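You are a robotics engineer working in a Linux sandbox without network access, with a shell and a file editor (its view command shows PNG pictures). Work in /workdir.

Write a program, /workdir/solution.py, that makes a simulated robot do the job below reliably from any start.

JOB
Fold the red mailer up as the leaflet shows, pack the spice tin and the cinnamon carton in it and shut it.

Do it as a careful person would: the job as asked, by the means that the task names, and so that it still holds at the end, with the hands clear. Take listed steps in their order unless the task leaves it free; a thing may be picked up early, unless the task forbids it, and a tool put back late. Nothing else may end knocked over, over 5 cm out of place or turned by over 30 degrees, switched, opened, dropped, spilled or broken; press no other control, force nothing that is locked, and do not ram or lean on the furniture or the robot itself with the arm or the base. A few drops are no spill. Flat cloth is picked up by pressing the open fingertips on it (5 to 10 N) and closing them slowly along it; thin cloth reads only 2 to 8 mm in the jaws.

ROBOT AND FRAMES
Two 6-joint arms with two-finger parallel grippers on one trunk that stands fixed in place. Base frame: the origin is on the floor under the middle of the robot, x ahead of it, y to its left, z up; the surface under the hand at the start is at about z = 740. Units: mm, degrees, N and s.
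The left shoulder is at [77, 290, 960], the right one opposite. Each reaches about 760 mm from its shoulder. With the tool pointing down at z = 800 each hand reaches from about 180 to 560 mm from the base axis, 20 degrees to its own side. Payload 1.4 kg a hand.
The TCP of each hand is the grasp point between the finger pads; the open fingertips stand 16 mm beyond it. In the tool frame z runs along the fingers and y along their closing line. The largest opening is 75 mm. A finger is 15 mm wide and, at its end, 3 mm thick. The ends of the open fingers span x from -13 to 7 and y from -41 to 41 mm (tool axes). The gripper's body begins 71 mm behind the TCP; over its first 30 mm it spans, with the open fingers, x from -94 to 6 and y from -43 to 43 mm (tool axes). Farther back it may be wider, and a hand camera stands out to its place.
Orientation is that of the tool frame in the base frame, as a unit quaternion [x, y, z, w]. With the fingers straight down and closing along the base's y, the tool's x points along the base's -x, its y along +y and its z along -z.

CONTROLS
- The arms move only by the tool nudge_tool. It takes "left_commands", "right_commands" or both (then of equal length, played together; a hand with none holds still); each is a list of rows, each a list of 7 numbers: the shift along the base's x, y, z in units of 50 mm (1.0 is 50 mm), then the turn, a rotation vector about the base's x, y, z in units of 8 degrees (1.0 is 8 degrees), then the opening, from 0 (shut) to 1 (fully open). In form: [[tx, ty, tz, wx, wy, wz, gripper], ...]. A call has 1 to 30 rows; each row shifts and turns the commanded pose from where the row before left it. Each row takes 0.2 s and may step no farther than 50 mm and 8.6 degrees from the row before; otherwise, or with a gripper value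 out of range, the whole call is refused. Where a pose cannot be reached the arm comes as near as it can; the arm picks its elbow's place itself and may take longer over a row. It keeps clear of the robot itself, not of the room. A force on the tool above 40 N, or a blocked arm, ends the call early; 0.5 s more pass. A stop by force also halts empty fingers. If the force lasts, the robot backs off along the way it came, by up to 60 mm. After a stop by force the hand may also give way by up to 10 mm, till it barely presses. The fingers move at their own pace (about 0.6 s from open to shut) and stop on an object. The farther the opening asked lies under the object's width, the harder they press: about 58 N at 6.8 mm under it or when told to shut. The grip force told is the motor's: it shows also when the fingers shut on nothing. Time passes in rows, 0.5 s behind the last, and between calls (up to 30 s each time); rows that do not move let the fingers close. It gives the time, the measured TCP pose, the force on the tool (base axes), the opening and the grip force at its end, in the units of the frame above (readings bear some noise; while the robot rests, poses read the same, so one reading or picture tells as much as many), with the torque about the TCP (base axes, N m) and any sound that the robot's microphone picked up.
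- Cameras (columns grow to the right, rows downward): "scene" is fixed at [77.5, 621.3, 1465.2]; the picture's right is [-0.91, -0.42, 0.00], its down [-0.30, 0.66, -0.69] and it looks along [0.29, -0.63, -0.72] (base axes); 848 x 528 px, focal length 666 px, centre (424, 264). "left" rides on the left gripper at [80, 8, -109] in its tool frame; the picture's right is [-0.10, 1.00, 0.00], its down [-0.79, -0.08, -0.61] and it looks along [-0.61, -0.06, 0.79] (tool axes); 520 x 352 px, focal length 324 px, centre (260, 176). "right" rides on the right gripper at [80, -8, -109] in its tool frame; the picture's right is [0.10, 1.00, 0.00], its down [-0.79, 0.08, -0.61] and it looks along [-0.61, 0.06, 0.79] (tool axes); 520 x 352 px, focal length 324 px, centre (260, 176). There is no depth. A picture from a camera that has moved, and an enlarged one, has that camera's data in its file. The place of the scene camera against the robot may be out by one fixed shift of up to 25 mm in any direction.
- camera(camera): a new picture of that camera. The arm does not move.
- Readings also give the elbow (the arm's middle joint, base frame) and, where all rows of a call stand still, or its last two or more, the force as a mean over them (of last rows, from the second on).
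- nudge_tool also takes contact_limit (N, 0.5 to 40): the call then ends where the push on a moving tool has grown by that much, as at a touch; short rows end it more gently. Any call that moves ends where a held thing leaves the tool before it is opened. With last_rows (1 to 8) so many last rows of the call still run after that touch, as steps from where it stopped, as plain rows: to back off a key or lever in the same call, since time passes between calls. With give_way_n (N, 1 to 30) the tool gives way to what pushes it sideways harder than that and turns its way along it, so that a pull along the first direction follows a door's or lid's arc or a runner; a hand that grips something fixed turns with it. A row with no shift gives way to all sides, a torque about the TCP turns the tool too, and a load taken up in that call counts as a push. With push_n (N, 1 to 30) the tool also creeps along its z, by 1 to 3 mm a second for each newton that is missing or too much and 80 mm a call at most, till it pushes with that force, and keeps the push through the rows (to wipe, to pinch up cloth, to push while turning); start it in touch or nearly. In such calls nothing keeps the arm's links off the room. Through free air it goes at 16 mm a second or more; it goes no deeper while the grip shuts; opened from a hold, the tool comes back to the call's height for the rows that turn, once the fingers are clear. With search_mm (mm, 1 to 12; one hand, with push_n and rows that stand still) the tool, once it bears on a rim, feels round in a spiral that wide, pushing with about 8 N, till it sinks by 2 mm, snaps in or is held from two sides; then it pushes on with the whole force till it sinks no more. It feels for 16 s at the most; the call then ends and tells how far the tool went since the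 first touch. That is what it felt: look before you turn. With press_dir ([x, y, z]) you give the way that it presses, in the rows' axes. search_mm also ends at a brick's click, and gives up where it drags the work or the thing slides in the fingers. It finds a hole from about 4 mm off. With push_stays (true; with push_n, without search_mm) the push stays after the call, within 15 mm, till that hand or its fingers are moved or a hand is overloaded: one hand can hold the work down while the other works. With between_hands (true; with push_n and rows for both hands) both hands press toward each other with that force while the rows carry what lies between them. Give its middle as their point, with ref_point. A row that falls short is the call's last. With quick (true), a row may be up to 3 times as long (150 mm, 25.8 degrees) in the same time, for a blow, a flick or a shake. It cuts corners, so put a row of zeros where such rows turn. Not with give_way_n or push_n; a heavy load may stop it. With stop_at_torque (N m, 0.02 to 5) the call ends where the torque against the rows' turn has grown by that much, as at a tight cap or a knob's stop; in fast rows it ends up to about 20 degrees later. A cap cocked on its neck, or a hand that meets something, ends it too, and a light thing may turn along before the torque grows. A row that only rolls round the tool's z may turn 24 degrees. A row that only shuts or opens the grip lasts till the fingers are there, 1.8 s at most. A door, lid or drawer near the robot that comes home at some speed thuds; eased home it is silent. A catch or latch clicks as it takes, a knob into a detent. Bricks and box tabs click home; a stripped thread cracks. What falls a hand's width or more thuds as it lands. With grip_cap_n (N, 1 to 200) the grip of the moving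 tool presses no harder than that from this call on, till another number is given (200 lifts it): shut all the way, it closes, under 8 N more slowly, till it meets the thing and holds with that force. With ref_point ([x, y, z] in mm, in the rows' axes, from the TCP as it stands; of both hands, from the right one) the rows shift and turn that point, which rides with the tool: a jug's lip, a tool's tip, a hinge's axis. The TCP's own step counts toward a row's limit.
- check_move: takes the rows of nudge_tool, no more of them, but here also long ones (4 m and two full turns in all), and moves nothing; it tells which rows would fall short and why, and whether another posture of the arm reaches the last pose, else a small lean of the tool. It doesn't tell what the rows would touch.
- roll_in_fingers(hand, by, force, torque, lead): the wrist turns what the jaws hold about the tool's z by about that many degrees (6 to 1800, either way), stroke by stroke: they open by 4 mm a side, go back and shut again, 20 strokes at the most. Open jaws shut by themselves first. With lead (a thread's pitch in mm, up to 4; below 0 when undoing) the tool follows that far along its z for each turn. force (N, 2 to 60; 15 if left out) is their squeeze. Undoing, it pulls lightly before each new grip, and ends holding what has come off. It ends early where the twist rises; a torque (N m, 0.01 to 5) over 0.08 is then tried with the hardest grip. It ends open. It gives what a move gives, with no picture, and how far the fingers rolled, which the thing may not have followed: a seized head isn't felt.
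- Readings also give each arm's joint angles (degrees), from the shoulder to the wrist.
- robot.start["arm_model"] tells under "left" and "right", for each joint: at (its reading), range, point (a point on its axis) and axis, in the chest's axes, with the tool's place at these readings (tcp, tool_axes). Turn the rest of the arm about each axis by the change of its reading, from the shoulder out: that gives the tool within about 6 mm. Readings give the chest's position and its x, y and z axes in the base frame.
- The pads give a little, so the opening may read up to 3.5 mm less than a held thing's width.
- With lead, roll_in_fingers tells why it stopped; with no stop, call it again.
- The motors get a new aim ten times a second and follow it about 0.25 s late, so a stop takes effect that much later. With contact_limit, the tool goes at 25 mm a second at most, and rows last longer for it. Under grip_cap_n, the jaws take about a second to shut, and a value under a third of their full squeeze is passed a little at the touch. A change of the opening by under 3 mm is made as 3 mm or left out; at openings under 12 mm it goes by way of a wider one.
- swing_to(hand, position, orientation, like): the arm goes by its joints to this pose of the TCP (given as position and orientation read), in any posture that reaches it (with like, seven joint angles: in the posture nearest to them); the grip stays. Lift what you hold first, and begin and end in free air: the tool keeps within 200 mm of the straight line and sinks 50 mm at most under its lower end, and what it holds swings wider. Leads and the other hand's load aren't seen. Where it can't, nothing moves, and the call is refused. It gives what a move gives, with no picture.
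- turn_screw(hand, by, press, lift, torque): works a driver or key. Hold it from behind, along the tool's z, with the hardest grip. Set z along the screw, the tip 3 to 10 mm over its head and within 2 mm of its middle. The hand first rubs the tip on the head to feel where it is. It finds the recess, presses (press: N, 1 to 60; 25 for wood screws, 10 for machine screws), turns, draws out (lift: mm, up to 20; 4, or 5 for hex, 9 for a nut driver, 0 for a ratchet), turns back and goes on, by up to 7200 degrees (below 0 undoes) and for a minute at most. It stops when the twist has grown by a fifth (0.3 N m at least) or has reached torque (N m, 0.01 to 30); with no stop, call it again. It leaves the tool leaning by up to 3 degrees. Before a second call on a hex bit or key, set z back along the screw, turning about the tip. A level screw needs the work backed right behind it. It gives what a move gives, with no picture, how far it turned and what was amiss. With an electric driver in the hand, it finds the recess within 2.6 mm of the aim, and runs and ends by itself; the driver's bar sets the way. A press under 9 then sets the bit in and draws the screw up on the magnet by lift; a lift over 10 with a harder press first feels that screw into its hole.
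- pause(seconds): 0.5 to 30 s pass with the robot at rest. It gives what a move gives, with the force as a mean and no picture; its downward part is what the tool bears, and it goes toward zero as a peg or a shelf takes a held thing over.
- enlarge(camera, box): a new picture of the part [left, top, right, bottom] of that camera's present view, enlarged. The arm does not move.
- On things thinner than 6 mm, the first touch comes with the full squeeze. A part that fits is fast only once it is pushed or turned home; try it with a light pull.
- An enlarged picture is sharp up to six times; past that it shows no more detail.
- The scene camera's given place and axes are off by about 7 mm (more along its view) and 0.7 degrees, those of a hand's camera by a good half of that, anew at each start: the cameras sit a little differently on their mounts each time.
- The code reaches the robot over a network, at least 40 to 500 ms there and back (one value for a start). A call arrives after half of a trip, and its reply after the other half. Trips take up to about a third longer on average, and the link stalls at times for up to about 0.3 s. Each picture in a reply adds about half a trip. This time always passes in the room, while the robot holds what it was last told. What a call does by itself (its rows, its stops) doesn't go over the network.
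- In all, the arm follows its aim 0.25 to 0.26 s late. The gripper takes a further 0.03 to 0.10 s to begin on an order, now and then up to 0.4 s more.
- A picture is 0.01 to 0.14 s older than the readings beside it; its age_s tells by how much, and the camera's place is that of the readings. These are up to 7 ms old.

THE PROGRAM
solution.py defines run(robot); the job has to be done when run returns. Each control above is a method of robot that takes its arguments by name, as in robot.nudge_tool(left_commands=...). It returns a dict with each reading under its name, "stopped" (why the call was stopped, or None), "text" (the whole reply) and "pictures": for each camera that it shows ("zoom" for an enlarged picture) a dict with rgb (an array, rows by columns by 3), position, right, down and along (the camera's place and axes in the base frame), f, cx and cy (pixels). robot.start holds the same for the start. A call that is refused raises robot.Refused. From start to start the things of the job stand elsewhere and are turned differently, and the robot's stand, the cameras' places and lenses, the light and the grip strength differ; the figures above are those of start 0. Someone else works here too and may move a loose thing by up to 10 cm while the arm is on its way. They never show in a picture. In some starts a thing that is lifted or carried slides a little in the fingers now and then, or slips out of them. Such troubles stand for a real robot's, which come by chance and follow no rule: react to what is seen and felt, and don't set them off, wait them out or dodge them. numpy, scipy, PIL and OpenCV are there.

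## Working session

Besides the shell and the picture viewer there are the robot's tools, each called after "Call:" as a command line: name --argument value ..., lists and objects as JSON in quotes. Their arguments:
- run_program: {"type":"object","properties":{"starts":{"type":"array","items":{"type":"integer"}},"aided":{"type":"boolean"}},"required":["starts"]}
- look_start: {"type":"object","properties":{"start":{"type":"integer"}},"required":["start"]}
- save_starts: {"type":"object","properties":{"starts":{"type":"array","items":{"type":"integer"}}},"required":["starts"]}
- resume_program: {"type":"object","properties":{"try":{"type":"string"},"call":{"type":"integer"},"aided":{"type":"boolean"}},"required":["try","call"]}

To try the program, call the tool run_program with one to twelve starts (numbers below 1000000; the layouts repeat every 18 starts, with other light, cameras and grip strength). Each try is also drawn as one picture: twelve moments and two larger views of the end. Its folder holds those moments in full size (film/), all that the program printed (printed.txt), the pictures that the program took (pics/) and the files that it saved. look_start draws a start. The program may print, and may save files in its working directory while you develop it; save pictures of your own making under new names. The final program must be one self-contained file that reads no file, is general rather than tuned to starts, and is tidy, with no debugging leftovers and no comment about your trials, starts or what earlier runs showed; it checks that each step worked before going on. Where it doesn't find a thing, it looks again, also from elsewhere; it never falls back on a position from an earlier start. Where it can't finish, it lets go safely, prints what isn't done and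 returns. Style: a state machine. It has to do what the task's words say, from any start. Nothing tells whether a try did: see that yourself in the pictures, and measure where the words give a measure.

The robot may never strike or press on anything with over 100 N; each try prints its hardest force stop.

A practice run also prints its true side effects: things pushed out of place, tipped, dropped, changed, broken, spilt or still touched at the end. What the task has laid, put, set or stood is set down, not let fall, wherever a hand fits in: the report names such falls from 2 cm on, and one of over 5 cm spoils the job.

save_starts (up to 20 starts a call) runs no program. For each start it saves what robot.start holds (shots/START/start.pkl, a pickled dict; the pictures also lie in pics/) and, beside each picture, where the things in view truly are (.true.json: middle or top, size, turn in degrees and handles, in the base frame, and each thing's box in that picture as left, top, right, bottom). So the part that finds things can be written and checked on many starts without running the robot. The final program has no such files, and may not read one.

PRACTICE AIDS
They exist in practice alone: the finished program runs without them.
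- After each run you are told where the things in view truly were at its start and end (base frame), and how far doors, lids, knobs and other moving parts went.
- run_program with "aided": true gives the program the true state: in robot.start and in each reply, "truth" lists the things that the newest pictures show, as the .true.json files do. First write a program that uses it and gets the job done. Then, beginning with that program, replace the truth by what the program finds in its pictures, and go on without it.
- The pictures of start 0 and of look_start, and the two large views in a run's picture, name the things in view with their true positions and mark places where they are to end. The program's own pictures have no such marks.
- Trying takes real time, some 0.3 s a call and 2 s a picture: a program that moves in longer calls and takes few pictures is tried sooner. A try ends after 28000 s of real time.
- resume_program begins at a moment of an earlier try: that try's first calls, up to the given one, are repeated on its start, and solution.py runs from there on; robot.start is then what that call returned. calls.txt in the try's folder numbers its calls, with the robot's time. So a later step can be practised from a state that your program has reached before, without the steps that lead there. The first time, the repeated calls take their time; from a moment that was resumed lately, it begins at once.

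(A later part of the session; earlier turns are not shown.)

```bash
cd /workdir && cat src/c_motion.py && cat src/e_job.py
```

```text
# ---------------------------------------------------------------- moving the arms

class Snag(Exception):
    """A step did not go as planned."""


STIFFNESS = vec(80, 80, 80, 20, 15, 10)
FRICTION = vec(0.12, 0.5, 0.4, 0.2, 0.28, 0.2)
OPEN, SHUT = 75.0, 0.0
TIP = vec(2, 0, 16)


class Path:
    """Rows for one hand: the true pose wanted, the opening, and the force that the fingertips are to exert."""

    def __init__(self, hand, row):
        self.hand, self.rows, self.last = hand, [], row

    def to(self, *poses, step=42, turn=7.5, grip=None, push=(0, 0, 0)):
        for goal in poses:
            start, opening, force = self.last
            count = int(np.ceil(max(np.linalg.norm(goal[:3, 3] - start[:3, 3]) / step,
                                    np.linalg.norm(turn_between(start, goal)) / turn,
                                    np.linalg.norm(force - push) / 4, 1)))
            self.rows += [(blend(start, goal, share), opening if grip is None else grip, force + share * (push - force))
                          for share in np.arange(1, count + 1) / count]
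            self.last = self.rows[-1]
        return self

    def stay(self, seconds, grip=None):
        self.last = (self.last[0], self.last[1] if grip is None else grip, self.last[2])
        self.rows += [self.last] * int(round(seconds / 0.2))
        return self


class Rig:
    """The two arms and their cameras, driven in true poses."""

    def __init__(self, robot):
        self.robot, self.reading = robot, dict(robot.start)
        self.belief = Belief({hand: inv(self.read(hand)) @ self.view(hand).told for hand in HANDS})
        self.aim, self.row, self.sense = {}, {}, {}
        for hand in HANDS:
            self.restart(hand, self.width(hand))

    def restart(self, hand, opening):
        self.aim[hand], self.sense[hand] = self.read(hand), np.zeros(6)
        self.row[hand] = (self.tool(hand), opening, np.zeros(3))

    def call(self, control, **arguments):
        self.reading.update(getattr(self.robot, control)(**arguments))
        return self.reading

    def read(self, hand):
        return pose(self.reading[hand + "_position"], Rotation.from_quat(self.reading[hand + "_orientation"]).as_matrix())

    def tool(self, hand):
        return self.belief.true_tool(hand, self.read(hand))

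    def width(self, hand):
        return self.reading[hand + "_gripper_width"]

    def lag(self, hand):
        """From where the fingertips are to where they should be."""
        return apply(self.row[hand][0], TIP) - apply(self.tool(hand), TIP)

    def view(self, camera):
        return View(camera, self.reading["pictures"][camera])

    def look(self, camera):
        self.call("camera", camera=camera)
        view = self.view(camera)
        self.belief.aim_view(view)
        return view

    def path(self, hand):
        return Path(hand, self.row[hand])

    def aims(self, hand, rows):
        """The motors' aims for these rows: offset so that the soft joints overcome their friction and exert the force."""
        aims, sense = [], self.sense[hand]
        before = arm_posture(hand, self.belief.reading_for(hand, self.row[hand][0]))[3]
        for goal, _, force in rows:
            aim = self.belief.reading_for(hand, goal)
            _, points, axes, angles = arm_posture(hand, aim)
            sense, before = np.clip(sense + (angles - before) / 0.35, -1, 1), angles
            torques = (axes * np.cross(apply(aim, TIP) - points, force)).sum(1) / 1000
            for point, axis, offset in reversed(list(zip(points, axes, np.degrees(torques / STIFFNESS) + FRICTION * sense))):
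                aim = about(point, axis, offset) @ aim
            if arm_posture(hand, aim)[0] < -1:
                raise Snag(f"the {hand} hand cannot reach {np.round(goal[:3, 3])}")
            aims.append(aim)
        return aims, sense

    def run(self, *paths, **options):
        """Plays the paths together."""
        length = max(len(path.rows) for path in paths)
        rows = {path.hand: path.rows + [path.last] * (length - len(path.rows)) for path in paths}
        plans = {hand: self.aims(hand, rows[hand]) for hand in rows}
        commands = {hand: [] for hand in rows}
        for i in range(length):
            steps = {hand: (plans[hand][0][i][:3, 3] - self.aim[hand][:3, 3], turn_between(self.aim[hand], plans[hand][0][i]))
                     for hand in rows}
            parts = 1 + int(max(max(np.linalg.norm(shift) / 49.5, np.linalg.norm(turn) / 8.5) for shift, turn in steps.values()))
            for hand, (shift, turn) in steps.items():
                commands[hand] += [np.r_[shift / 50 / parts, turn / 8 / parts, rows[hand][i][1] / OPEN].tolist()] * parts
                self.aim[hand] = plans[hand][0][i]
        for hand in rows:
            self.row[hand], self.sense[hand] = rows[hand][-1], plans[hand][1]
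        for first in range(0, len(commands[paths[0].hand]), 30):
            batch = {hand: commands[hand][first:first + 30] for hand in rows}
            reply = self.call("nudge_tool", **{hand + "_commands": batch[hand] for hand in rows}, **options)
            short = [reply.pop(key) for key in list(reply) if "out of reach" in key]
            if reply["stopped"] or short:
                for hand in rows:
                    self.restart(hand, batch[hand][-1][6] * OPEN)
                raise Snag(f"a move ended early: {reply['stopped'] or short}")

    def try_run(self, *paths, **options):
        """Plays the paths, and tells whether they ran to their end."""
        try:
            self.run(*paths, **options)
        except Snag:
            return False
        return True

    def wait(self, seconds):
        self.call("pause", seconds=seconds)


# ---------------------------------------------------------------- hand poses in the mailer's frame
# Poses are written for the left hand; `Job.at` mirrors them for the right.

FLIP = np.diag([1.0, -1, 1, 1])


def flat_hand(lean, swing=0.0, forward=0.0):
    """Fingers closing along v and camera to the front; tipped to the front, leant out, then swung round to the front."""
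    return rot(Z, swing) @ rot(X, -lean) @ rot(Y, -forward) @ DOWN


def edge_hand(lean, forward=0.0):
    """Fingers closing along u and camera to the side; leant out to the side, then to the front."""
    return rot(Y, -forward) @ rot(X, -lean) @ frame(-Z, Y)


def tip_at(point, rotation, tip=TIP):
    return pose(np.asarray(point, float) - rotation @ tip, rotation)


def finger(rotation, direction, opening=OPEN):
    """The tip, in the tool's frame, of the finger that lies farther in this direction."""
    return TIP + np.sign(rotation[:, 1] @ direction) * opening / 2 * Y


def standing(u, v, rotation):
    """The pose with the fingertips' lower corner on the card."""
    return tip_at((u, v, CARD), rotation, vec(0.5 - 5.5 * np.sign(rotation[2, 0]), 0, TIP[2]))


def raised(T, height):
    return pose(height * Z) @ T


def down(newtons):
    return -newtons * Z


# ---------------------------------------------------------------- the job

class Job:
    def __init__(self, robot):
        self.rig = Rig(robot)

    @property
    def belief(self):
        return self.rig.belief

    def at(self, hand, T):
        return self.belief.box @ (T if hand == "left" else FLIP @ T @ FLIP)

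    def towards(self, hand, direction):
        return self.belief.box[:3, :3] @ (vec(1, SIGN[hand], 1) * direction)

    def room(self, hand, poses):
        return min(room(hand, self.at(hand, T)) for T in poses)

    def unturned(self, hand):
        """The turn that takes most of the mailer's heading out of a hand's pose."""
        return rot(Z, -0.6 * SIGN[hand] * self.belief.place[2])

    def go(self, hand, *poses, **options):
        return self.rig.path(hand).to(*[self.at(hand, T) for T in poses], **options)

    def press(self, hand, T, newtons, grip=SHUT):
        """The path that comes down gently on the card at T and presses on it."""
        return (self.go(hand, raised(T, 70), grip=grip).to(self.at(hand, raised(T, 12)))
                .to(self.at(hand, raised(T, -2)), step=5).to(self.at(hand, T), push=down(newtons)))

    def rise(self, hand, height):
        path = self.rig.path(hand)
        return path.to(path.last[0]).to(raised(path.last[0], height))

    def lookout(self, hand):
        return tip_at((-50, 140, 150), self.unturned(hand) @ edge_hand(10))

    def inspect(self, hands=HANDS, shift=6, **expected):
        """Looks at the mailer and measures its place and the creases named, each given as (expected, least, most)."""
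        belief, ranges = self.belief, {name.replace("_", " "): angles for name, angles in expected.items()}
        for name, (angle, _, _) in ranges.items():
            belief.expect_angle(name, angle, 5)
        views = [self.rig.look(hand) for hand in hands]
        belief.expect_place(belief.place, shift, shift / 3)
        for _ in range(2):
            if shift > 8:
                belief.expect_place(belief.search_place(views, belief.place, 42, 18), 6, 2)
            for name, (_, least, most) in ranges.items():
                belief.scan_angle(views, name, np.arange(least, most + 1, 4.0))
        return [belief.fit(view) for view in views]

    def look_over(self, **options):
        self.rig.run(*[self.go(hand, self.lookout(hand), grip=OPEN) for hand in HANDS])
        return self.inspect(**options)

    def prise(self, hand, flap, edge, outward, camera_side, tip_back, most):
        """One open finger pins the card, the other pinches a flat flap's edge and rocks it up; it stays a little raised."""
        rig, gap = self.rig, 6
        upright = rot(np.cross(Z, camera_side), tip_back) @ frame(-Z, camera_side)
        pin, bite = edge + (gap - OPEN) * outward + CARD * Z, OPEN - gap

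        def rocked(angle, opening=OPEN):
            return tip_at(pin, rot(np.cross(outward, Z), angle) @ upright, finger(upright, -outward, opening) + 4 * X)

        most = next((a for a in range(most, 16, -4) if self.room(hand, [rocked(a)]) > 5), 16)
        rig.run(self.go(hand, raised(rocked(0), 100), raised(rocked(0), 60), grip=OPEN))
        self.inspect([hand], 8)
        for attempt in range(5):
            rig.run(self.go(hand, raised(rocked(-2), 12), step=25))
            trim = pose(rig.lag(hand) * (1, 1, 0))
            for level, angle in ((-2.2 - 0.8 * (attempt % 2), 20), (-1.0, most)):
                def pinching(tilt, opening):
                    return trim @ self.at(hand, rocked(tilt, opening))

                path = rig.path(hand).to(pinching(level, OPEN), step=5, push=rig.row[hand][2])
                path.to(path.last[0], push=down(12)).to(pinching(level, bite), push=down(12), grip=bite - 3).stay(0.8)
                path.to(pinching(0.5, bite), push=down(12), grip=bite - 22, turn=1.5)
                path.to(pinching(angle, bite - angle / 8), push=down(12)).stay(0.2)
                rig.try_run(path, grip_cap_n=7)
                rig.try_run(rig.path(hand).stay(0.4, grip=OPEN).to(pinching(angle / 2, OPEN), push=down(6)))
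            rig.run(self.rise(hand, 15).to(self.at(hand, raised(rocked(0), 60))), grip_cap_n=200)
            self.inspect([hand], 4, **{flap: (9, 0, 60)})
            if self.belief.angles[flap] > 7:
                return
        raise Snag(f"the {flap} does not come off the table")

    # ------------------------------------------------------------ states

    def survey(self):
        rig, belief = self.rig, self.belief
        rig.run(*[rig.path(hand).to(pose((340, SIGN[hand] * 140, 1000), DOWN), grip=OPEN) for hand in HANDS])
        views = [rig.look(hand) for hand in HANDS] + [rig.look("scene")]
        for view in views[:2]:
            belief.sight_fingertips(view)
        belief.expect_place(belief.search_place(views, (380, 0, 0), 224, 54), 40, 10)
        for view in views:
            belief.fit(view, belief.search_place([view], belief.place, 42, 6))
        nearest = min(solid[..., 0].min() for solid in folded_slabs(belief.box, {}))
        self.bench = vec(max(385, nearest + 130), 0, 0)
        return "prise_wing"

    def draw_near(self):
        """Both hands press lightly on the floor and draw the blank toward the robot."""
        spot, pull = standing(-5, 68, edge_hand(33)), pose(-50 * X)
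        self.rig.run(*[self.press(hand, spot, 6).to(pull @ self.at(hand, spot), step=6, push=down(6) - 3 * X).stay(0.2)
                       .to(pull @ self.at(hand, raised(spot, 60))) for hand in HANDS])
        self.belief.expect_place(self.belief.place - (35, 0, 0), 20, 5)
        self.look_over(shift=20)
        return "prise_wing"

    def prise_wing(self):
        hand = min(HANDS, key=lambda side: np.linalg.norm(self.at(side, pose((190, 143, 0)))[:2, 3] - (77, SIGN[side] * 290)))
        back = next((b for b in (5, 12, 20) if self.room(hand, [tip_at((190, 110, 12), flat_hand(-a, 0, b)) for a in (0, 22)]) > 5), None)
        if back is None:
            return "draw_near"
        self.worker = hand
        self.rig.run(*[self.go(side, tip_at((-10, 130, 150), self.unturned(side) @ edge_hand(15))) for side in HANDS])
        self.prise(hand, hand + " wing", vec(190, 143.3, 0), Y, -X, back, 40)
        return "raise_back"

    def raise_back(self):
        """The lower open finger slides under the raised wing and swings the lid and the back wall up."""
        rig, hand, holder = self.rig, self.worker, OTHER[self.worker]
        fan = next((f for f in (0, 10, 20, 30, 40) if self.room(hand, [tip_at((195, 100, 32), flat_hand(54, 0, f))]) > 12), 48)

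        def scoop(angle, v, z=0):
            rotation = rot(Y, -0.35 * angle) @ flat_hand(54, 0, fan * (1 - angle / 130))
            return tip_at((HALF_DEPTH + 133 * cos(angle), v, z + 133 * sin(angle)), rotation, finger(rotation, -Z))

        rig.run(self.go(hand, scoop(0, 156, 70), scoop(0, 156, 15), grip=OPEN),
                self.press(holder, standing(-25, 55, self.unturned(holder) @ edge_hand(28)), 14))
        rig.run(self.go(hand, scoop(0, 154, 3), step=5).to(self.at(hand, scoop(0, 130, 3)), self.at(hand, scoop(0, 102, 6)), step=8))
        rig.run(self.go(hand, scoop(8, 96), scoop(18, 90), scoop(30, 85), step=12))
        rig.run(self.go(hand, *[scoop(a, 85) for a in (45, 60, 72, 84, 94)], step=30).stay(1.5))
        rig.run(self.go(hand, *[scoop(a, 85) for a in (76, 56, 36)], scoop(36, 170)))
        rig.run(self.rise(holder, 60), self.go(hand, tip_at((90, 190, 150), flat_hand(40, 20))))
        self.look_over(shift=12, back=(45, 0, 72), lid=(5, -8, 32), **{hand + " wing": (20, 0, 60)})
        return "crease_back"

    def crease_back(self):
        """Bends the back wall over to its stop for a while, so that it stays nearly upright."""
        rig, hand, holder = self.rig, self.worker, OTHER[self.worker]
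        first = self.belief.angles["back"] - 18

        def behind(angle, v=65, swings=None):
            swing = np.interp(angle, (first, 135), swings or (first_swing, last_swing))
            radius = np.interp(angle, (30, 70, 105, 140), (110, 135, 135, 95))
            return tip_at((HALF_DEPTH + radius * cos(angle), v, radius * sin(angle)), flat_hand(50, swing))

        first_swing = max((0, 15, 30, 45), key=lambda s: min(self.room(hand, [behind(first, v, (s, s)) for v in (65, 175)]), 12))
        last_swing = max((10, -5, -20, -35, -50), key=lambda s: min(self.room(hand, [behind(145, 65, (s, s))]), 12))
        rig.run(self.go(hand, tip_at((50, 190, 140), flat_hand(30, first_swing)), behind(first, 175), grip=SHUT),
                self.press(holder, standing(-8, 182, edge_hand(38)), 22, grip=OPEN))
        rig.run(self.go(hand, behind(first), *[behind(a) for a in (50, 70, 88, 105, 120, 134, 147)], step=30)
                .to(self.at(hand, behind(147)), push=self.towards(hand, vec(-1.5, 0, -2))))
        rig.wait(5)
        rig.run(self.go(hand, *[behind(a) for a in (125, 105, 85, 64)], behind(64, 180)))
        rig.run(self.rise(holder, 60), self.go(hand, tip_at((60, 210, 130), flat_hand(40, first_swing))))
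        self.look_over(shift=12, back=(78, 0, 92), lid=(8, -8, 32), **{hand + " wing": (25, 0, 60)})
        return "centre"

    def centre(self):
        """Carries the mailer by a wing to where both hands can work on it."""
        rig, hand, belief = self.rig, self.worker, self.belief
        angles = {**belief.angles, "left wing": min(belief.angles[hand + " wing"], 20)}
        wing = panel_poses(angles)["left wing"]
        hold = wing @ tip_at((188, 108, CARD / 2), rot(Y, 90) @ edge_hand(50))
        outside = hold @ pose(-60 * Z)
        rig.run(self.go(hand, pose((-50, 30, 0)) @ outside, outside, grip=OPEN),
                self.go(OTHER[hand], tip_at((-50, 200, 170), self.unturned(OTHER[hand]) @ edge_hand(10))))
        rig.run(self.go(hand, hold, step=25).stay(1.0, grip=SHUT))
        start = self.at(hand, raised(hold, 18))
        belief.expect_place(self.bench, 20, 8)
        rig.run(rig.path(hand).to(start, step=10).to(self.at(hand, raised(hold, 18)), step=15, turn=3).stay(0.4),
                rig.path(OTHER[hand]).stay(0.2).to(self.at(OTHER[hand], tip_at((-50, 200, 170), edge_hand(10))), step=15, turn=3))
        rig.run(self.go(hand, hold, step=6).stay(0.4))
        rig.run(rig.path(hand).stay(0.6, grip=OPEN).to(self.at(hand, outside), self.at(hand, pose((-60, 30, 0)) @ outside)))
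        self.look_over(shift=20, back=(belief.angles["back"], 60, 92), lid=(belief.angles["lid"], -8, 32), **{hand + " wing": (20, 0, 60)})
        return "raise_front"

    def raise_front(self):
        rig, hand, holder = self.rig, "left", "right"
        rig.run(self.press(holder, standing(25, 80, edge_hand(35, 12)), 12))
        self.prise(hand, "front", vec(-124, 65, 0), -X, Y, 15, 28)

        def behind(angle, radius):
            rotation = edge_hand(15, np.interp(angle, (55, 120), (28, 0)))
            return tip_at((-HALF_DEPTH - radius * cos(angle), 65, radius * sin(angle)), rotation, finger(rotation, -X))

        rig.run(self.go(hand, raised(behind(3, 74), 50), raised(behind(3, 74), 10)).to(self.at(hand, behind(3, 72)), step=5))
        rig.run(self.go(hand, *[behind(a, r) for a, r in ((4, 58), (15, 53), (30, 48), (50, 44))], step=8))
        rig.run(self.go(hand, *[behind(a, 44) for a in (75, 100, 122, 143)], step=20)
                .to(self.at(hand, behind(143, 44)), push=self.towards(hand, vec(3, 0, -4))))
        rig.wait(5)
        rig.run(self.go(hand, *[behind(a, 48) for a in (120, 90, 60)], raised(behind(60, 48), 70)))
        rig.run(self.rise(holder, 70))
        self.look_over(front=(78, 0, 100))
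        return "left_ears"

    def hold_front(self, hand):
        """Pinches the front wall upright and presses the mailer down on the table."""
        rig, hold = self.rig, tip_at((-HALF_DEPTH - 1, 52, 36), edge_hand(25, 2))
        rig.run(self.go(hand, raised(hold, 70), grip=50).to(self.at(hand, hold), step=25).stay(1.0, grip=SHUT)
                .to(self.at(hand, hold), push=down(8)))
        self.belief.expect_angle("front", 88, 2)

    def release_front(self, hand):
        path = self.rig.path(hand)
        self.rig.run(path.to(path.last[0]).stay(0.6, grip=45).to(raised(path.last[0], 70)))

    def fold_ears(self, hand):
        rig = self.rig
        self.hold_front(OTHER[hand])
        for wall, end in (("front", -1), ("back", 1)):
            hinge = vec(end * (HALF_DEPTH + 30 * cos(self.belief.angles[wall])), 95, 30)

            def behind(angle, radius=36, gap=5):
                swing = np.interp(angle, (0, 110), (14, 35)) if wall == "back" else 0
                return tip_at(hinge + radius * vec(-end * sin(angle), cos(angle), 0) + gap * vec(end * cos(angle), sin(angle), 0),
                              flat_hand(50, swing))

            start = behind(0, 36, 36 if wall == "front" else 26)
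            rig.run(self.go(hand, pose((0, 60, 40)) @ start, grip=SHUT).to(self.at(hand, start), step=30)
                    .to(*[self.at(hand, behind(a)) for a in (15, 45, 75, 100, 122, 143)], step=16)
                    .to(self.at(hand, behind(143)), push=self.towards(hand, -3 * vec(end * cos(143), sin(143), 0))))
            rig.wait(4)
            rig.run(self.go(hand, behind(115), behind(85), behind(65, 40, 20), tip_at((end * 10, 190, 65), flat_hand(50))))
            self.belief.expect_angle(f"{hand} {wall} ear", 78, 8)
        rig.run(self.go(hand, self.lookout(hand), grip=OPEN))
        self.inspect([hand], **{f"{hand} {wall} ear": (78, 0, 110) for wall in ("front", "back")})

    def left_ears(self):
        self.fold_ears("left")
        self.release_front("right")
        self.look_over(front=(80, 60, 100))
        return "right_ears"

    def right_ears(self):
        self.fold_ears("right")
        return "right_wall"

    def roll_wall(self, hand):
        rig, holder = self.rig, OTHER[hand]
        held = rig.row[holder][0]

        def jaws(outer, inner, forward=20):
            """The pose and opening that put the two fingertips at these (v, z)."""
            span = vec(*outer) - inner
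            return tip_at((-8, *(outer + vec(*inner)) / 2), flat_hand(np.degrees(np.arctan2(-span[1], span[0])), 0, forward)), np.hypot(*span)

        def under(angle, radius):
            return tip_at((-8, HALF_WIDTH + radius * cos(angle), radius * sin(angle)), flat_hand(50, 0, angle / 5))

        rig.run(rig.path(holder).to(held).to(raised(held, 40), step=10), self.go(hand, raised(under(2, 175), 90), raised(under(2, 175), 10), grip=SHUT))
        rig.run(self.go(hand, under(4, 150), under(5, 112), step=15))
        rig.run(rig.path(holder).to(held, step=8).to(held, push=down(8)), self.go(hand, under(15, 112), under(30, 108), step=8))
        path = self.go(hand, under(50, 108), step=20)
        for outer, inner in (((133, 32), (163, 87)),):
            pass
        return None

    def right_wall(self):
        self.roll_wall("right")
        return None

    def step(self, state):
        return getattr(self, state)()

    def work(self, state="survey"):
        while state:
            state = self.step(state)
```

```bash
cd /workdir && cat src/b_vision.py && cat dev/harness.py dev/build.py dev/mk2.sh dev/tr.sh
```

```text
# ---------------------------------------------------------------- pictures

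class View:
    """A picture with the pose of its camera, sorted into red card, bright background and dark robot."""

    def __init__(self, camera, picture):
        self.camera = camera
        self.rgb = np.asarray(picture["rgb"], np.float32)
        self.f, self.centre = picture["f"], vec(picture["cx"], picture["cy"])
        self.told = pose(picture["position"], frame(picture["along"], np.asarray(picture["right"], float)))
        self.pose = self.told
        self.smooth = cv2.GaussianBlur(self.rgb, (0, 0), 0.8)
        red = redness(self.smooth)
        bright = self.smooth[..., 1] > 0.45 * np.percentile(self.smooth[..., 1], 92)
        self.card = (red > 0.25).astype(np.float32) - ((red < 0.18) & bright)

    def pixel(self, points):
        local = (points - self.pose[:3, 3]) @ self.pose[:3, :3]
        return self.centre + self.f * local[..., :2] / np.maximum(local[..., 2:], 20)

    def on_level(self, pixels, z):
        rays = np.column_stack([(pixels - self.centre) / self.f, np.ones(len(pixels))]) @ self.pose[:3, :3].T
        return self.pose[:3, 3] + rays * (z - self.pose[2, 3]) / np.minimum(rays[:, 2:], -1e-3)

    def pixel_rates(self, points, normals):
        """How fast each point's pixel moves along its normal under a twist of the point (shift, turn)."""
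        local = (points - self.pose[:3, 3]) @ self.pose[:3, :3]
        depth = local[:, 2:]
        rate = self.f / depth * np.column_stack([normals, -(normals * local[:, :2] / depth).sum(1)])
        rate = rate @ self.pose[:3, :3].T
        return np.hstack([rate, np.cross(points, rate)])

    def silhouette(self, slabs, scale=1):
        mask = np.zeros((self.rgb.shape[0] * scale, self.rgb.shape[1] * scale), np.uint8)
        for solid in slabs:
            corners = np.clip(self.pixel(solid) * scale - 0.5, -9000, 9000)
            cv2.fillConvexPoly(mask, cv2.convexHull(np.round(corners.reshape(-1, 2) * 16).astype(np.int32)), 1, shift=4)
        return mask

    def covers(self, slabs, points):
        """Which points the slabs would hide or back, also beyond the picture's border."""
        wide = copy.copy(self)
        wide.f = self.f / 3
        return sample(wide.silhouette(slabs), wide.pixel(points[None]))[0] > 0


def redness(rgb):
    return (rgb[..., 0] - rgb[..., 1]) / (rgb[..., 0] + rgb[..., 1] + 10)


def sample(image, pixels):
    pixels = (pixels - 0.5).astype(np.float32)
    return cv2.remap(image, pixels[..., 0], pixels[..., 1], cv2.INTER_LINEAR)


def folded_slabs(box, angles):
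    return [apply(box @ T, SLABS[name]) for name, T in panel_poses(angles).items()]


def rim_samples(spacing=5.0):
    """Points along the panels' rims, in pairs on both faces, with the rim's direction and the panel's number."""
    rows = []
    for number, (_, _, _, outline) in enumerate(PANELS.values()):
        for a, b in zip(outline, np.roll(outline, -1, 0)):
            count = int(np.linalg.norm(b - a) / spacing)
            rows += [(*(a + (b - a) * (i + 0.5) / count), z, *unit(b - a), 0, number)
                     for i in range(count) for z in (0, CARD)]
    rows = np.array(rows)
    return rows[:, :3], rows[:, 3:6], rows[:, 6].astype(int)


def carried_by(name):
    return {name} | carried_by(PANELS[name][0]) if name else set()


RIM, RIM_DIRECTION, RIM_PANEL = rim_samples()
RIM_SENSE = np.sign([cv2.contourArea(np.float32(panel[3]), True) for panel in PANELS.values()])
RIM_TURNS_WITH = np.array([[crease in carried_by(name) for crease in CREASES] for name in PANELS])[RIM_PANEL]


def outline_points(view, box, angles):
    """The rim points that lie on the mailer's silhouette: their numbers, places, pixels and outward normals."""
    poses = (box @ np.array([*map(panel_poses(angles).get, PANELS)]))[RIM_PANEL]
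    points = np.einsum("nij,nj->ni", poses[:, :3, :3], RIM) + poses[:, :3, 3]
    pixels = view.pixel(points)
    along = view.pixel(points + np.einsum("nij,nj->ni", poses[:, :3, :3], RIM_DIRECTION)) - pixels
    normals = along[:, ::-1] * (1, -1) / (np.linalg.norm(along, axis=1)[:, None] + 1e-9)
    probes = pixels[:, None] + normals[:, None] * vec(-4, -2.5, -0.9, 0.9, 2.5, 4)[:, None]
    covered = sample(view.silhouette(folded_slabs(box, angles), 2), 2 * probes) > 0
    outward = covered[:, 1:3].all(1) & ~covered[:, 3:].any(1)
    inward = covered[:, 3:5].all(1) & ~covered[:, :3].any(1)
    normals[inward] *= -1
    outermost = ((pixels - pixels[np.arange(len(pixels)) ^ 1]) * normals).sum(1) >= 0
    in_picture = ((pixels > 5) & (pixels < vec(*view.rgb.shape[1::-1]) - 5)).all(1)
    numbers = np.flatnonzero((outward | inward) & outermost & in_picture)
    return numbers, points[numbers], pixels[numbers], normals[numbers]


def card_edges(view, pixels, normals, reach):
    """How far along each normal, within its reach, red card gives way to the background; NaN where it doesn't."""
    steps = np.arange(-np.ceil(reach.max()) - 3, np.ceil(reach.max()) + 3.1, 0.5)
    colours = sample(view.rgb, pixels[:, None] + steps[:, None] * normals[:, None])
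    green, red = colours[..., 1], redness(colours)
    valid = (red[:, :-12] > 0.22) & (red[:, 12:] < 0.1) & (green[:, 12:] > 1.5 * green[:, :-12] + 15)
    offset = steps[6:-6] / reach[:, None]
    strength = (green[:, 7:-5] - green[:, 5:-7]) * np.exp(-offset ** 2) * (valid & (abs(offset) <= 1))
    rows, window = np.arange(len(pixels))[:, None], strength.argmax(1)[:, None] + np.arange(2, 11)
    weight = np.maximum(green[rows, window + 1] - green[rows, window - 1], 0) ** 2 + 1e-6
    return np.where(strength.max(1) > 2, (weight * steps[window]).sum(1) / weight.sum(1), np.nan)


def fingertip_pixel(view, expected):
    """The apex of the dark fingertip near the expected pixel, or None."""
    corner = np.round(expected - (24, 22)).astype(int)
    patch = cv2.resize(view.rgb[corner[1]:corner[1] + 44, corner[0]:corner[0] + 48, 0], None, fx=4, fy=4)
    dark, light = np.percentile(patch[-24:], 3), np.percentile(patch[:100], 25)
    count, labels = cv2.connectedComponents((patch < (dark + light) / 2).astype(np.uint8))
    if light < 1.6 * dark + 10 or count < 2:
        return None
    ys, xs = np.nonzero(labels == np.bincount(labels[-1], minlength=count)[1:].argmax() + 1)
    top = ys < ys.min() + 12
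    if ys.min() == 0 or not 170 < top.sum() < 380:
        return None
    return corner + (vec(xs[top].mean(), ys[top].mean()) + 0.5) / 4


# ---------------------------------------------------------------- what the robot believes

def turn_twists(points, axes):
    axes = np.radians(axes)
    return np.hstack([np.cross(points, axes), axes])


def frame_twists(T):
    axes = T[:3, :3].T
    return np.vstack([np.hstack([axes, 0 * axes]), turn_twists(T[:3, 3], axes)])


class Belief:
    """One Kalman filter for the joints' offsets, the cameras' mounts, the mailer's pose and its crease angles."""

    JOINTS = {"left": slice(0, 6), "right": slice(6, 12)}
    MOUNT = {"left": slice(12, 18), "right": slice(18, 24), "scene": slice(24, 30)}
    JITTER, BOX, ANGLES = slice(30, 36), slice(36, 42), slice(42, 58)
    APEX = vec(3.4, 39.0, 15.2)

    def __init__(self, told_mounts):
        self.told_mount = told_mounts
        self.state = np.zeros(58)
        self.cov = np.diag(np.r_[[0.5, 0.8, 1, 1.3, 1.4, 2.2] * 2, [3, 3, 3, 0.3, 0.3, 0.3] * 2,
                                 [13, 13, 13, 0.6, 0.6, 0.6], [0.1] * 28] ** 2)

    def reset(self, where, values, spread):
        where = np.atleast_1d(np.arange(len(self.state))[where])
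        self.state[where] = values
        self.cov[where], self.cov[:, where] = 0, 0
        self.cov[where, where] = np.square(spread)

    @property
    def place(self):
        """The mailer's x, y and heading."""
        return self.state[self.BOX][[0, 1, 5]]

    @property
    def box(self):
        x, y, z, roll, pitch, heading = self.state[self.BOX]
        return pose((x, y, TABLE + z), rot(Z, heading) @ rot((roll, pitch, 0), 1.0))

    @property
    def angles(self):
        return dict(zip(CREASES, self.state[self.ANGLES]))

    def expect_place(self, place, shift, turn, tilt=0.1):
        self.reset(self.BOX, (*place[:2], 0, 0, 0, place[2]), (shift, shift, 0.1 + tilt, tilt, tilt, turn))

    def expect_angle(self, name, angle, spread):
        self.reset(self.ANGLES.start + CREASES.index(name), angle, spread)

    def true_tool(self, hand, read):
        """Where the tool truly is when the motors read this pose."""
        _, points, axes, _ = arm_posture(hand, read)
        weight = (axes * np.cross(apply(read, (-40, 0, -110)) - points, -Z)).sum(1)
        sag = vec(0, 0.0009, 0.0018, 0.009, 0, 0) * weight + vec(0, 0, 0, 0, 0.35, 0.3) * np.tanh(weight / 11)
        for point, axis, offset in reversed(list(zip(points, axes, self.state[self.JOINTS[hand]] + sag))):
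            read = about(point, axis, offset) @ read
        return read

    def reading_for(self, hand, wanted):
        read = wanted
        for _ in range(2):
            read = wanted @ inv(self.true_tool(hand, read)) @ read
        return read

    def aim_view(self, view):
        """Sets the view's camera pose, and gives the twist of the picture's content for each part of the state."""
        twists = np.zeros((len(self.state), 6))
        view.pose = view.told
        if view.camera in HANDS:
            read = view.told @ inv(self.told_mount[view.camera])
            view.pose = self.true_tool(view.camera, read) @ self.told_mount[view.camera]
            twists[self.JOINTS[view.camera]] = -turn_twists(*arm_posture(view.camera, read)[1:3])
        view.pose = view.pose @ twist(self.state[self.MOUNT[view.camera]]) @ twist(self.state[self.JITTER])
        twists[self.MOUNT[view.camera]] = twists[self.JITTER] = -frame_twists(view.pose)
        return twists

    def sight_fingertips(self, view):
        """The open fingertips show how a hand's camera sits on its mount."""
        mount = self.MOUNT[view.camera]
        for side in (1, -1):
            tip = np.tile(self.APEX * (1, side, 1), (2, 1))
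            view.pose = self.told_mount[view.camera] @ twist(self.state[mount])
            expected = view.pixel(tip[0])
            seen = fingertip_pixel(view, expected)
            if seen is None:
                continue
            rates = np.zeros((2, len(self.state)))
            rates[:, mount] = -view.pixel_rates(tip, np.eye(2)) @ frame_twists(view.pose).T
            spread = rates @ self.cov @ rates.T + 0.6 ** 2 * np.eye(2)
            if (seen - expected) @ np.linalg.solve(spread, seen - expected) < 16:
                gain = self.cov @ rates.T @ np.linalg.inv(spread)
                self.state = self.state + gain @ (seen - expected)
                self.cov = self.cov - gain @ rates @ self.cov

    def fit(self, view, guess=None):
        """Fits the mailer's silhouette to the picture. Gives the share of its edges found, and their number."""
        jitter = 0.1 if view.camera == "scene" else 1.0
        self.reset(self.JITTER, 0, jitter * vec(0.9, 0.9, 0.9, 0.2, 0.2, 0.2))
        prior, prior_weight, cov = self.state.copy(), np.linalg.inv(self.cov), self.cov
        if guess is not None:
            self.state[self.BOX][[0, 1, 5]] = guess
        for limit in (30, 24, 18, 11, 7, 4, 3, 3):
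            twists, box, poses = self.aim_view(view), self.box, panel_poses(self.angles)
            twists[self.BOX] = frame_twists(box)
            twists[self.BOX][:3, :3] = np.eye(3)
            creases = [(box @ poses[name], name) for name in CREASES]
            twists[self.ANGLES] = turn_twists([apply(T, PANELS[name][1]) for T, name in creases],
                                              [T[:3, :3] @ CREASE_AXIS[name] for T, name in creases])
            numbers, points, pixels, normals = outline_points(view, box, self.angles)
            if len(numbers) < 12:
                self.state = prior
                return 0.0, 0
            rates = view.pixel_rates(points, normals) @ twists.T
            rates[:, self.ANGLES] *= RIM_TURNS_WITH[numbers]
            reach = np.clip(3 * np.sqrt(((rates @ self.cov) * rates).sum(1)), 3, limit)
            miss = card_edges(view, pixels, normals, reach)
            found = ~np.isnan(miss)
            rates, miss, scale = rates[found], miss[found], reach[found] / 4
            step = np.zeros(len(prior))
            for _ in range(4):
                weight = 0.4 / (scale ** 2 + (miss - rates @ step) ** 2)
                cov = np.linalg.inv(prior_weight + rates.T @ (rates * weight[:, None]))
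                step = cov @ (rates.T @ (weight * miss) - prior_weight @ (self.state - prior))
            self.state = self.state + step
        self.cov = cov
        self.aim_view(view)
        in_sight = (sample(view.card, pixels[:, None] + normals[:, None] * vec(-4, 4)[:, None]) != 0).all(1)
        close = int((abs(miss) < 1.5).sum())
        return close / max(in_sight.sum(), close, 1), close

    def agreement(self, views, angles):
        """Red pixels less background pixels that the mailer would cover if it were folded by these angles."""
        return sum(float((view.card * view.silhouette(folded_slabs(self.box, angles))).sum()) for view in views)

    def scan_angle(self, views, name, candidates):
        """Takes the crease's angle that explains the pictures best."""
        scores = np.array([self.agreement(views, {**self.angles, name: angle}) for angle in candidates])
        near_best = np.asarray(candidates)[scores > scores.max() - 40]
        self.expect_angle(name, near_best[abs(near_best - self.angles[name]).argmin()], 3 + np.ptp(near_best) / 3)

    def search_place(self, views, middle, shift, turn):
        """The place, within this shift and turn of the middle, where the mailer as folded explains the pictures best."""
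        poses = np.array([*map(panel_poses(self.angles).get, PANELS)])[RIM_PANEL[::10]]
        outward = np.cross(RIM_DIRECTION[::10], Z) * RIM_SENSE[RIM_PANEL[::10], None]
        inner, outer = (np.einsum("nij,nj->ni", poses[:, :3, :3], RIM[::10] + margin * outward) + poses[:, :3, 3]
                        for margin in (-7, 9))
        maps = [cv2.GaussianBlur(view.card, (0, 0), 1.5) for view in views]
        for view in views:
            self.aim_view(view)
        for step, step_turn in ((14, 6), (4, 2)):
            offsets = np.arange(-shift, shift + 1, step)
            spots = np.array([(middle[0] + a, middle[1] + b, TABLE) for a in offsets for b in offsets])
            best = (-np.inf, middle)
            for heading in middle[2] + np.arange(-turn, turn + 1, step_turn):
                box, score = pose((*middle[:2], TABLE), rot(Z, heading)), 0
                for view, image in zip(views, maps):
                    free = ~view.covers(folded_slabs(box, self.angles), apply(box, outer))
                    for points, sign in ((inner, 1), (outer[free], -1)):
                        seen = sign * sample(image, view.pixel(spots[:, None] + points @ box[:3, :3].T))
                        score = score + np.minimum(seen, 0.3 * seen).sum(1)
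                best = max(best, (score.max(), (*spots[score.argmax(), :2], heading)))
            middle, shift, turn = best[1], 16, 6
        return vec(*middle)
import pickle,base64,zlib,traceback
np.set_printoptions(precision=1,suppress=True,linewidth=200)
class Dev:
    """wraps the robot: counts calls, keeps truth, writes trace"""
    def __init__(s,robot):
        s.robot=robot;s.start=robot.start;s.Refused=robot.Refused;s.n=0;s.truth={};s.t=open('trace.txt','w');s.snaps={};s.job=None;s.note(robot.start);s.pics=[]
    def note(s,r):
        for t in r.get('truth',[]): s.truth[t['name'].replace('red mailer ','')]=t
    def angles(s):
        if 'red mailer' not in s.truth: return ''
        ab=lambda n:''.join(w[0] for w in n.split()).upper() if ' ' in n else n
        m=s.truth['red mailer']
        return f"[{m['centre'][0]:.0f} {m['centre'][1]:.0f} {m['centre'][2]:.0f} {m['yaw']+90:.0f} t{m['tilt']}] "+' '.join(f"{ab(n)}={t['now']:.0f}" for n,t in sorted(s.truth.items()) if 'now' in t and abs(t['now'])>1.5)
    def log(s,t): s.t.write(t+'\n');s.t.flush()
    def __getattr__(s,name):
        def f(**kw):
            r=getattr(s.robot,name)(**kw);s.n+=1;s.note(r);g=s.job.rig;old=g.reading;g.reading={**old,**r};t=f"{s.n:3d} {r.get('time_s',0):5.1f} {sys._getframe(3).f_code.co_name if name=='nudge_tool' else name} "
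            Bi=inv(g.belief.box)
            for h in HANDS:
                if h+'_commands' in kw: t+=f"{h[0]}:{np.round(apply(Bi@g.tool(h),TIP)).astype(int)} lag{np.round(g.lag(h)@Bi[:3,:3].T).astype(int)} F{np.round(r[h+'_wrist_force']@Bi[:3,:3].T).astype(int)} w{r[h+'_gripper_width']:.0f} "
            if 'camera' in kw: t+=kw['camera']+' '
            for k,v in r.items():
                if v and('sound' in k or 'hear' in k or 'reach' in k or k=='stopped'): t+=f"<{k}:{str(v)[:75]}> "
            s.log(t+(s.angles() if 'camera' not in kw else ''));g.reading=old
            return r
        return f
    def snap(s,state):
        j=s.job;g=j.rig
        d=dict(job={k:v for k,v in j.__dict__.items() if k!='rig'},belief=g.belief.__dict__,aim=g.aim,row=g.row,sense=g.sense,reading={k:v for k,v in g.reading.items() if k not in('pictures','truth','text')},truth=s.truth,n=s.n,state=state)
        s.snaps[s.n]=pickle.dumps(d);pickle.dump(s.snaps,open('snaps.pkl','wb'));s.log(f'--- {state} @{s.n}')
import sys
_fit=Belief.fit
def fit_dbg(self,view,guess=None):
    before=(self.state.copy(),self.cov.copy())
    r=_fit(self,view,guess);im=np.ascontiguousarray(view.rgb[...,::-1].astype(np.uint8))
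    for sl in folded_slabs(self.box,self.angles): cv2.polylines(im,[np.round((np.clip(view.pixel(sl[1]),-2000,2000)-.5)*8).astype(np.int32)],1,(0,255,255),1,cv2.LINE_AA,3)
    cv2.imwrite(f'fit_{DEV.n:03d}_{view.camera}.jpg',im)
    DEV.log(f"    fit {r[0]:.2f}/{r[1]} {self.place} "+' '.join(f"{''.join(w[0] for w in n.split())}={a:.0f}" for n,a in self.angles.items() if abs(a)>1.5))
    return r
Belief.fit=fit_dbg
def shot(cam='scene',P=(0,0,40),half=170):
    g=DEV.job.rig
    if cam!='scene': return DEV.camera(camera=cam)
    v=View.__new__(View);v.__dict__.update(DEV.job.scene_view);P=apply(g.belief.box,P);u=v.pixel(P);w=half*v.f/((P-v.pose[:3,3])@v.pose[:3,2])
    DEV.enlarge(camera='scene',box=[int(x) for x in(max(0,u[0]-w*1.6),max(0,u[1]-w),min(848,u[0]+w*1.6),min(528,u[1]+w))])
def run(robot):
    global DEV
    DEV=Dev(robot);state='survey'
    if RESUME:
        d=pickle.loads(zlib.decompress(base64.b64decode(RESUME)));job=Job.__new__(Job);job.__dict__.update(d['job'])
        g=job.rig=Rig.__new__(Rig);g.robot=DEV;g.reading=d['reading'];g.aim,g.row,g.sense=d['aim'],d['row'],d['sense'];g.belief=Belief.__new__(Belief);g.belief.__dict__.update(d['belief'])
        DEV.truth=d['truth'];DEV.n=d['n'];state=BEGIN or d['state']
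    else:
        job=Job(DEV);v=job.rig.view('scene');v.rgb=v.smooth=v.card=None;job.scene_view=v.__dict__
    DEV.job=job
    step=job.step
    def traced(state):
        if state in STOP: return None
        DEV.job.__dict__.pop('step',None);DEV.snap(state);job.step=traced
        return step(state)
    job.step=traced
    try: job.work(state)
    except Exception: DEV.log(traceback.format_exc());print(traceback.format_exc().strip().splitlines()[-1][:160], "in", [f.name for f in traceback.extract_tb(sys.exc_info()[2])][3:])
    job.__dict__.pop('step',None);DEV.snap('end')
"""build.py [extra.py ...] [--resume RUN CALL] [--begin STATE] [--stop a,b] [--final]"""
import sys,glob,pickle,base64,zlib
a=sys.argv[1:]
def opt(n,k):
    if n not in a: return None
    i=a.index(n);v=a[i+1:i+1+k];del a[i:i+1+k];return v
res,beg,stop,final=opt('--resume',2),opt('--begin',1),opt('--stop',1),opt('--final',0)
src=''.join(open(f).read() for f in sorted(glob.glob('src/*.py')))
if final is None:
    R=None
    if res:
        run=sorted(glob.glob('runs/%s*'%res[0]))[-1];R=base64.b64encode(zlib.compress(pickle.load(open(run+'/snaps.pkl','rb'))[int(res[1])])).decode();print(run)
    src+='\nRESUME=%r\nBEGIN=%r\nSTOP=%r\n'%(R,beg and beg[0],stop[0].split(',') if stop else [])+open('dev/harness.py').read()+''.join('\n'+open('dev/'+f).read() for f in a)
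compile(src,'solution.py','exec');open('solution.py','w').write(src)
#!/bin/bash
# parallel mock on all (or given) starts
cd /workdir; S=(${@:-$(seq 0 17)}); h=$(( (${#S[@]}+1)/2 ))
OMP_NUM_THREADS=1 MOCKDIR=/tmp/mock python3 dev/mock.py ${S[@]:0:$h} > /tmp/m1.txt 2>&1 &
OMP_NUM_THREADS=1 MOCKDIR=/tmp/mock2 python3 dev/mock.py ${S[@]:$h} > /tmp/m2.txt 2>&1; wait
cat /tmp/m1.txt /tmp/m2.txt | python3 -c "
import sys,re,collections
d=collections.OrderedDict();ok=[]
for l in sys.stdin:
    l=l.rstrip()
    m=re.match(r'start (\d+) (\d+)s',l)
    if m: ok.append(m[1]+':'+m[2]+'s');continue
    m=re.match(r'(\D+?) (\d+:-?\d+@.*)',l)
    if m: d.setdefault(m[1],[]).extend(m[2].split())
    elif not re.match(r'\d+s \d+ calls',l): print(l)
print(*ok)
for k,v in d.items(): print(k,*sorted(v,key=lambda x:float(x.split(':')[1].split('@')[0]))[:5],'(%d)'%len(v))
"
#!/bin/bash
# tr.sh [run-prefix] [sed range] [width]
cd /workdir; r=$(ls -d runs/${1:-}* | tail -1); [ "$1" = last ] && r=$(ls -d runs/* | tail -1)
grep -v "^  File\|^    [a-z~^]*[.(^~ ].*(\|^ *[~^]*$" $r/trace.txt | sed -n "${2:-1,\$}p" | sed 's/\[ */[/g; s/  */ /g' | cut -c1-${3:-190}
```

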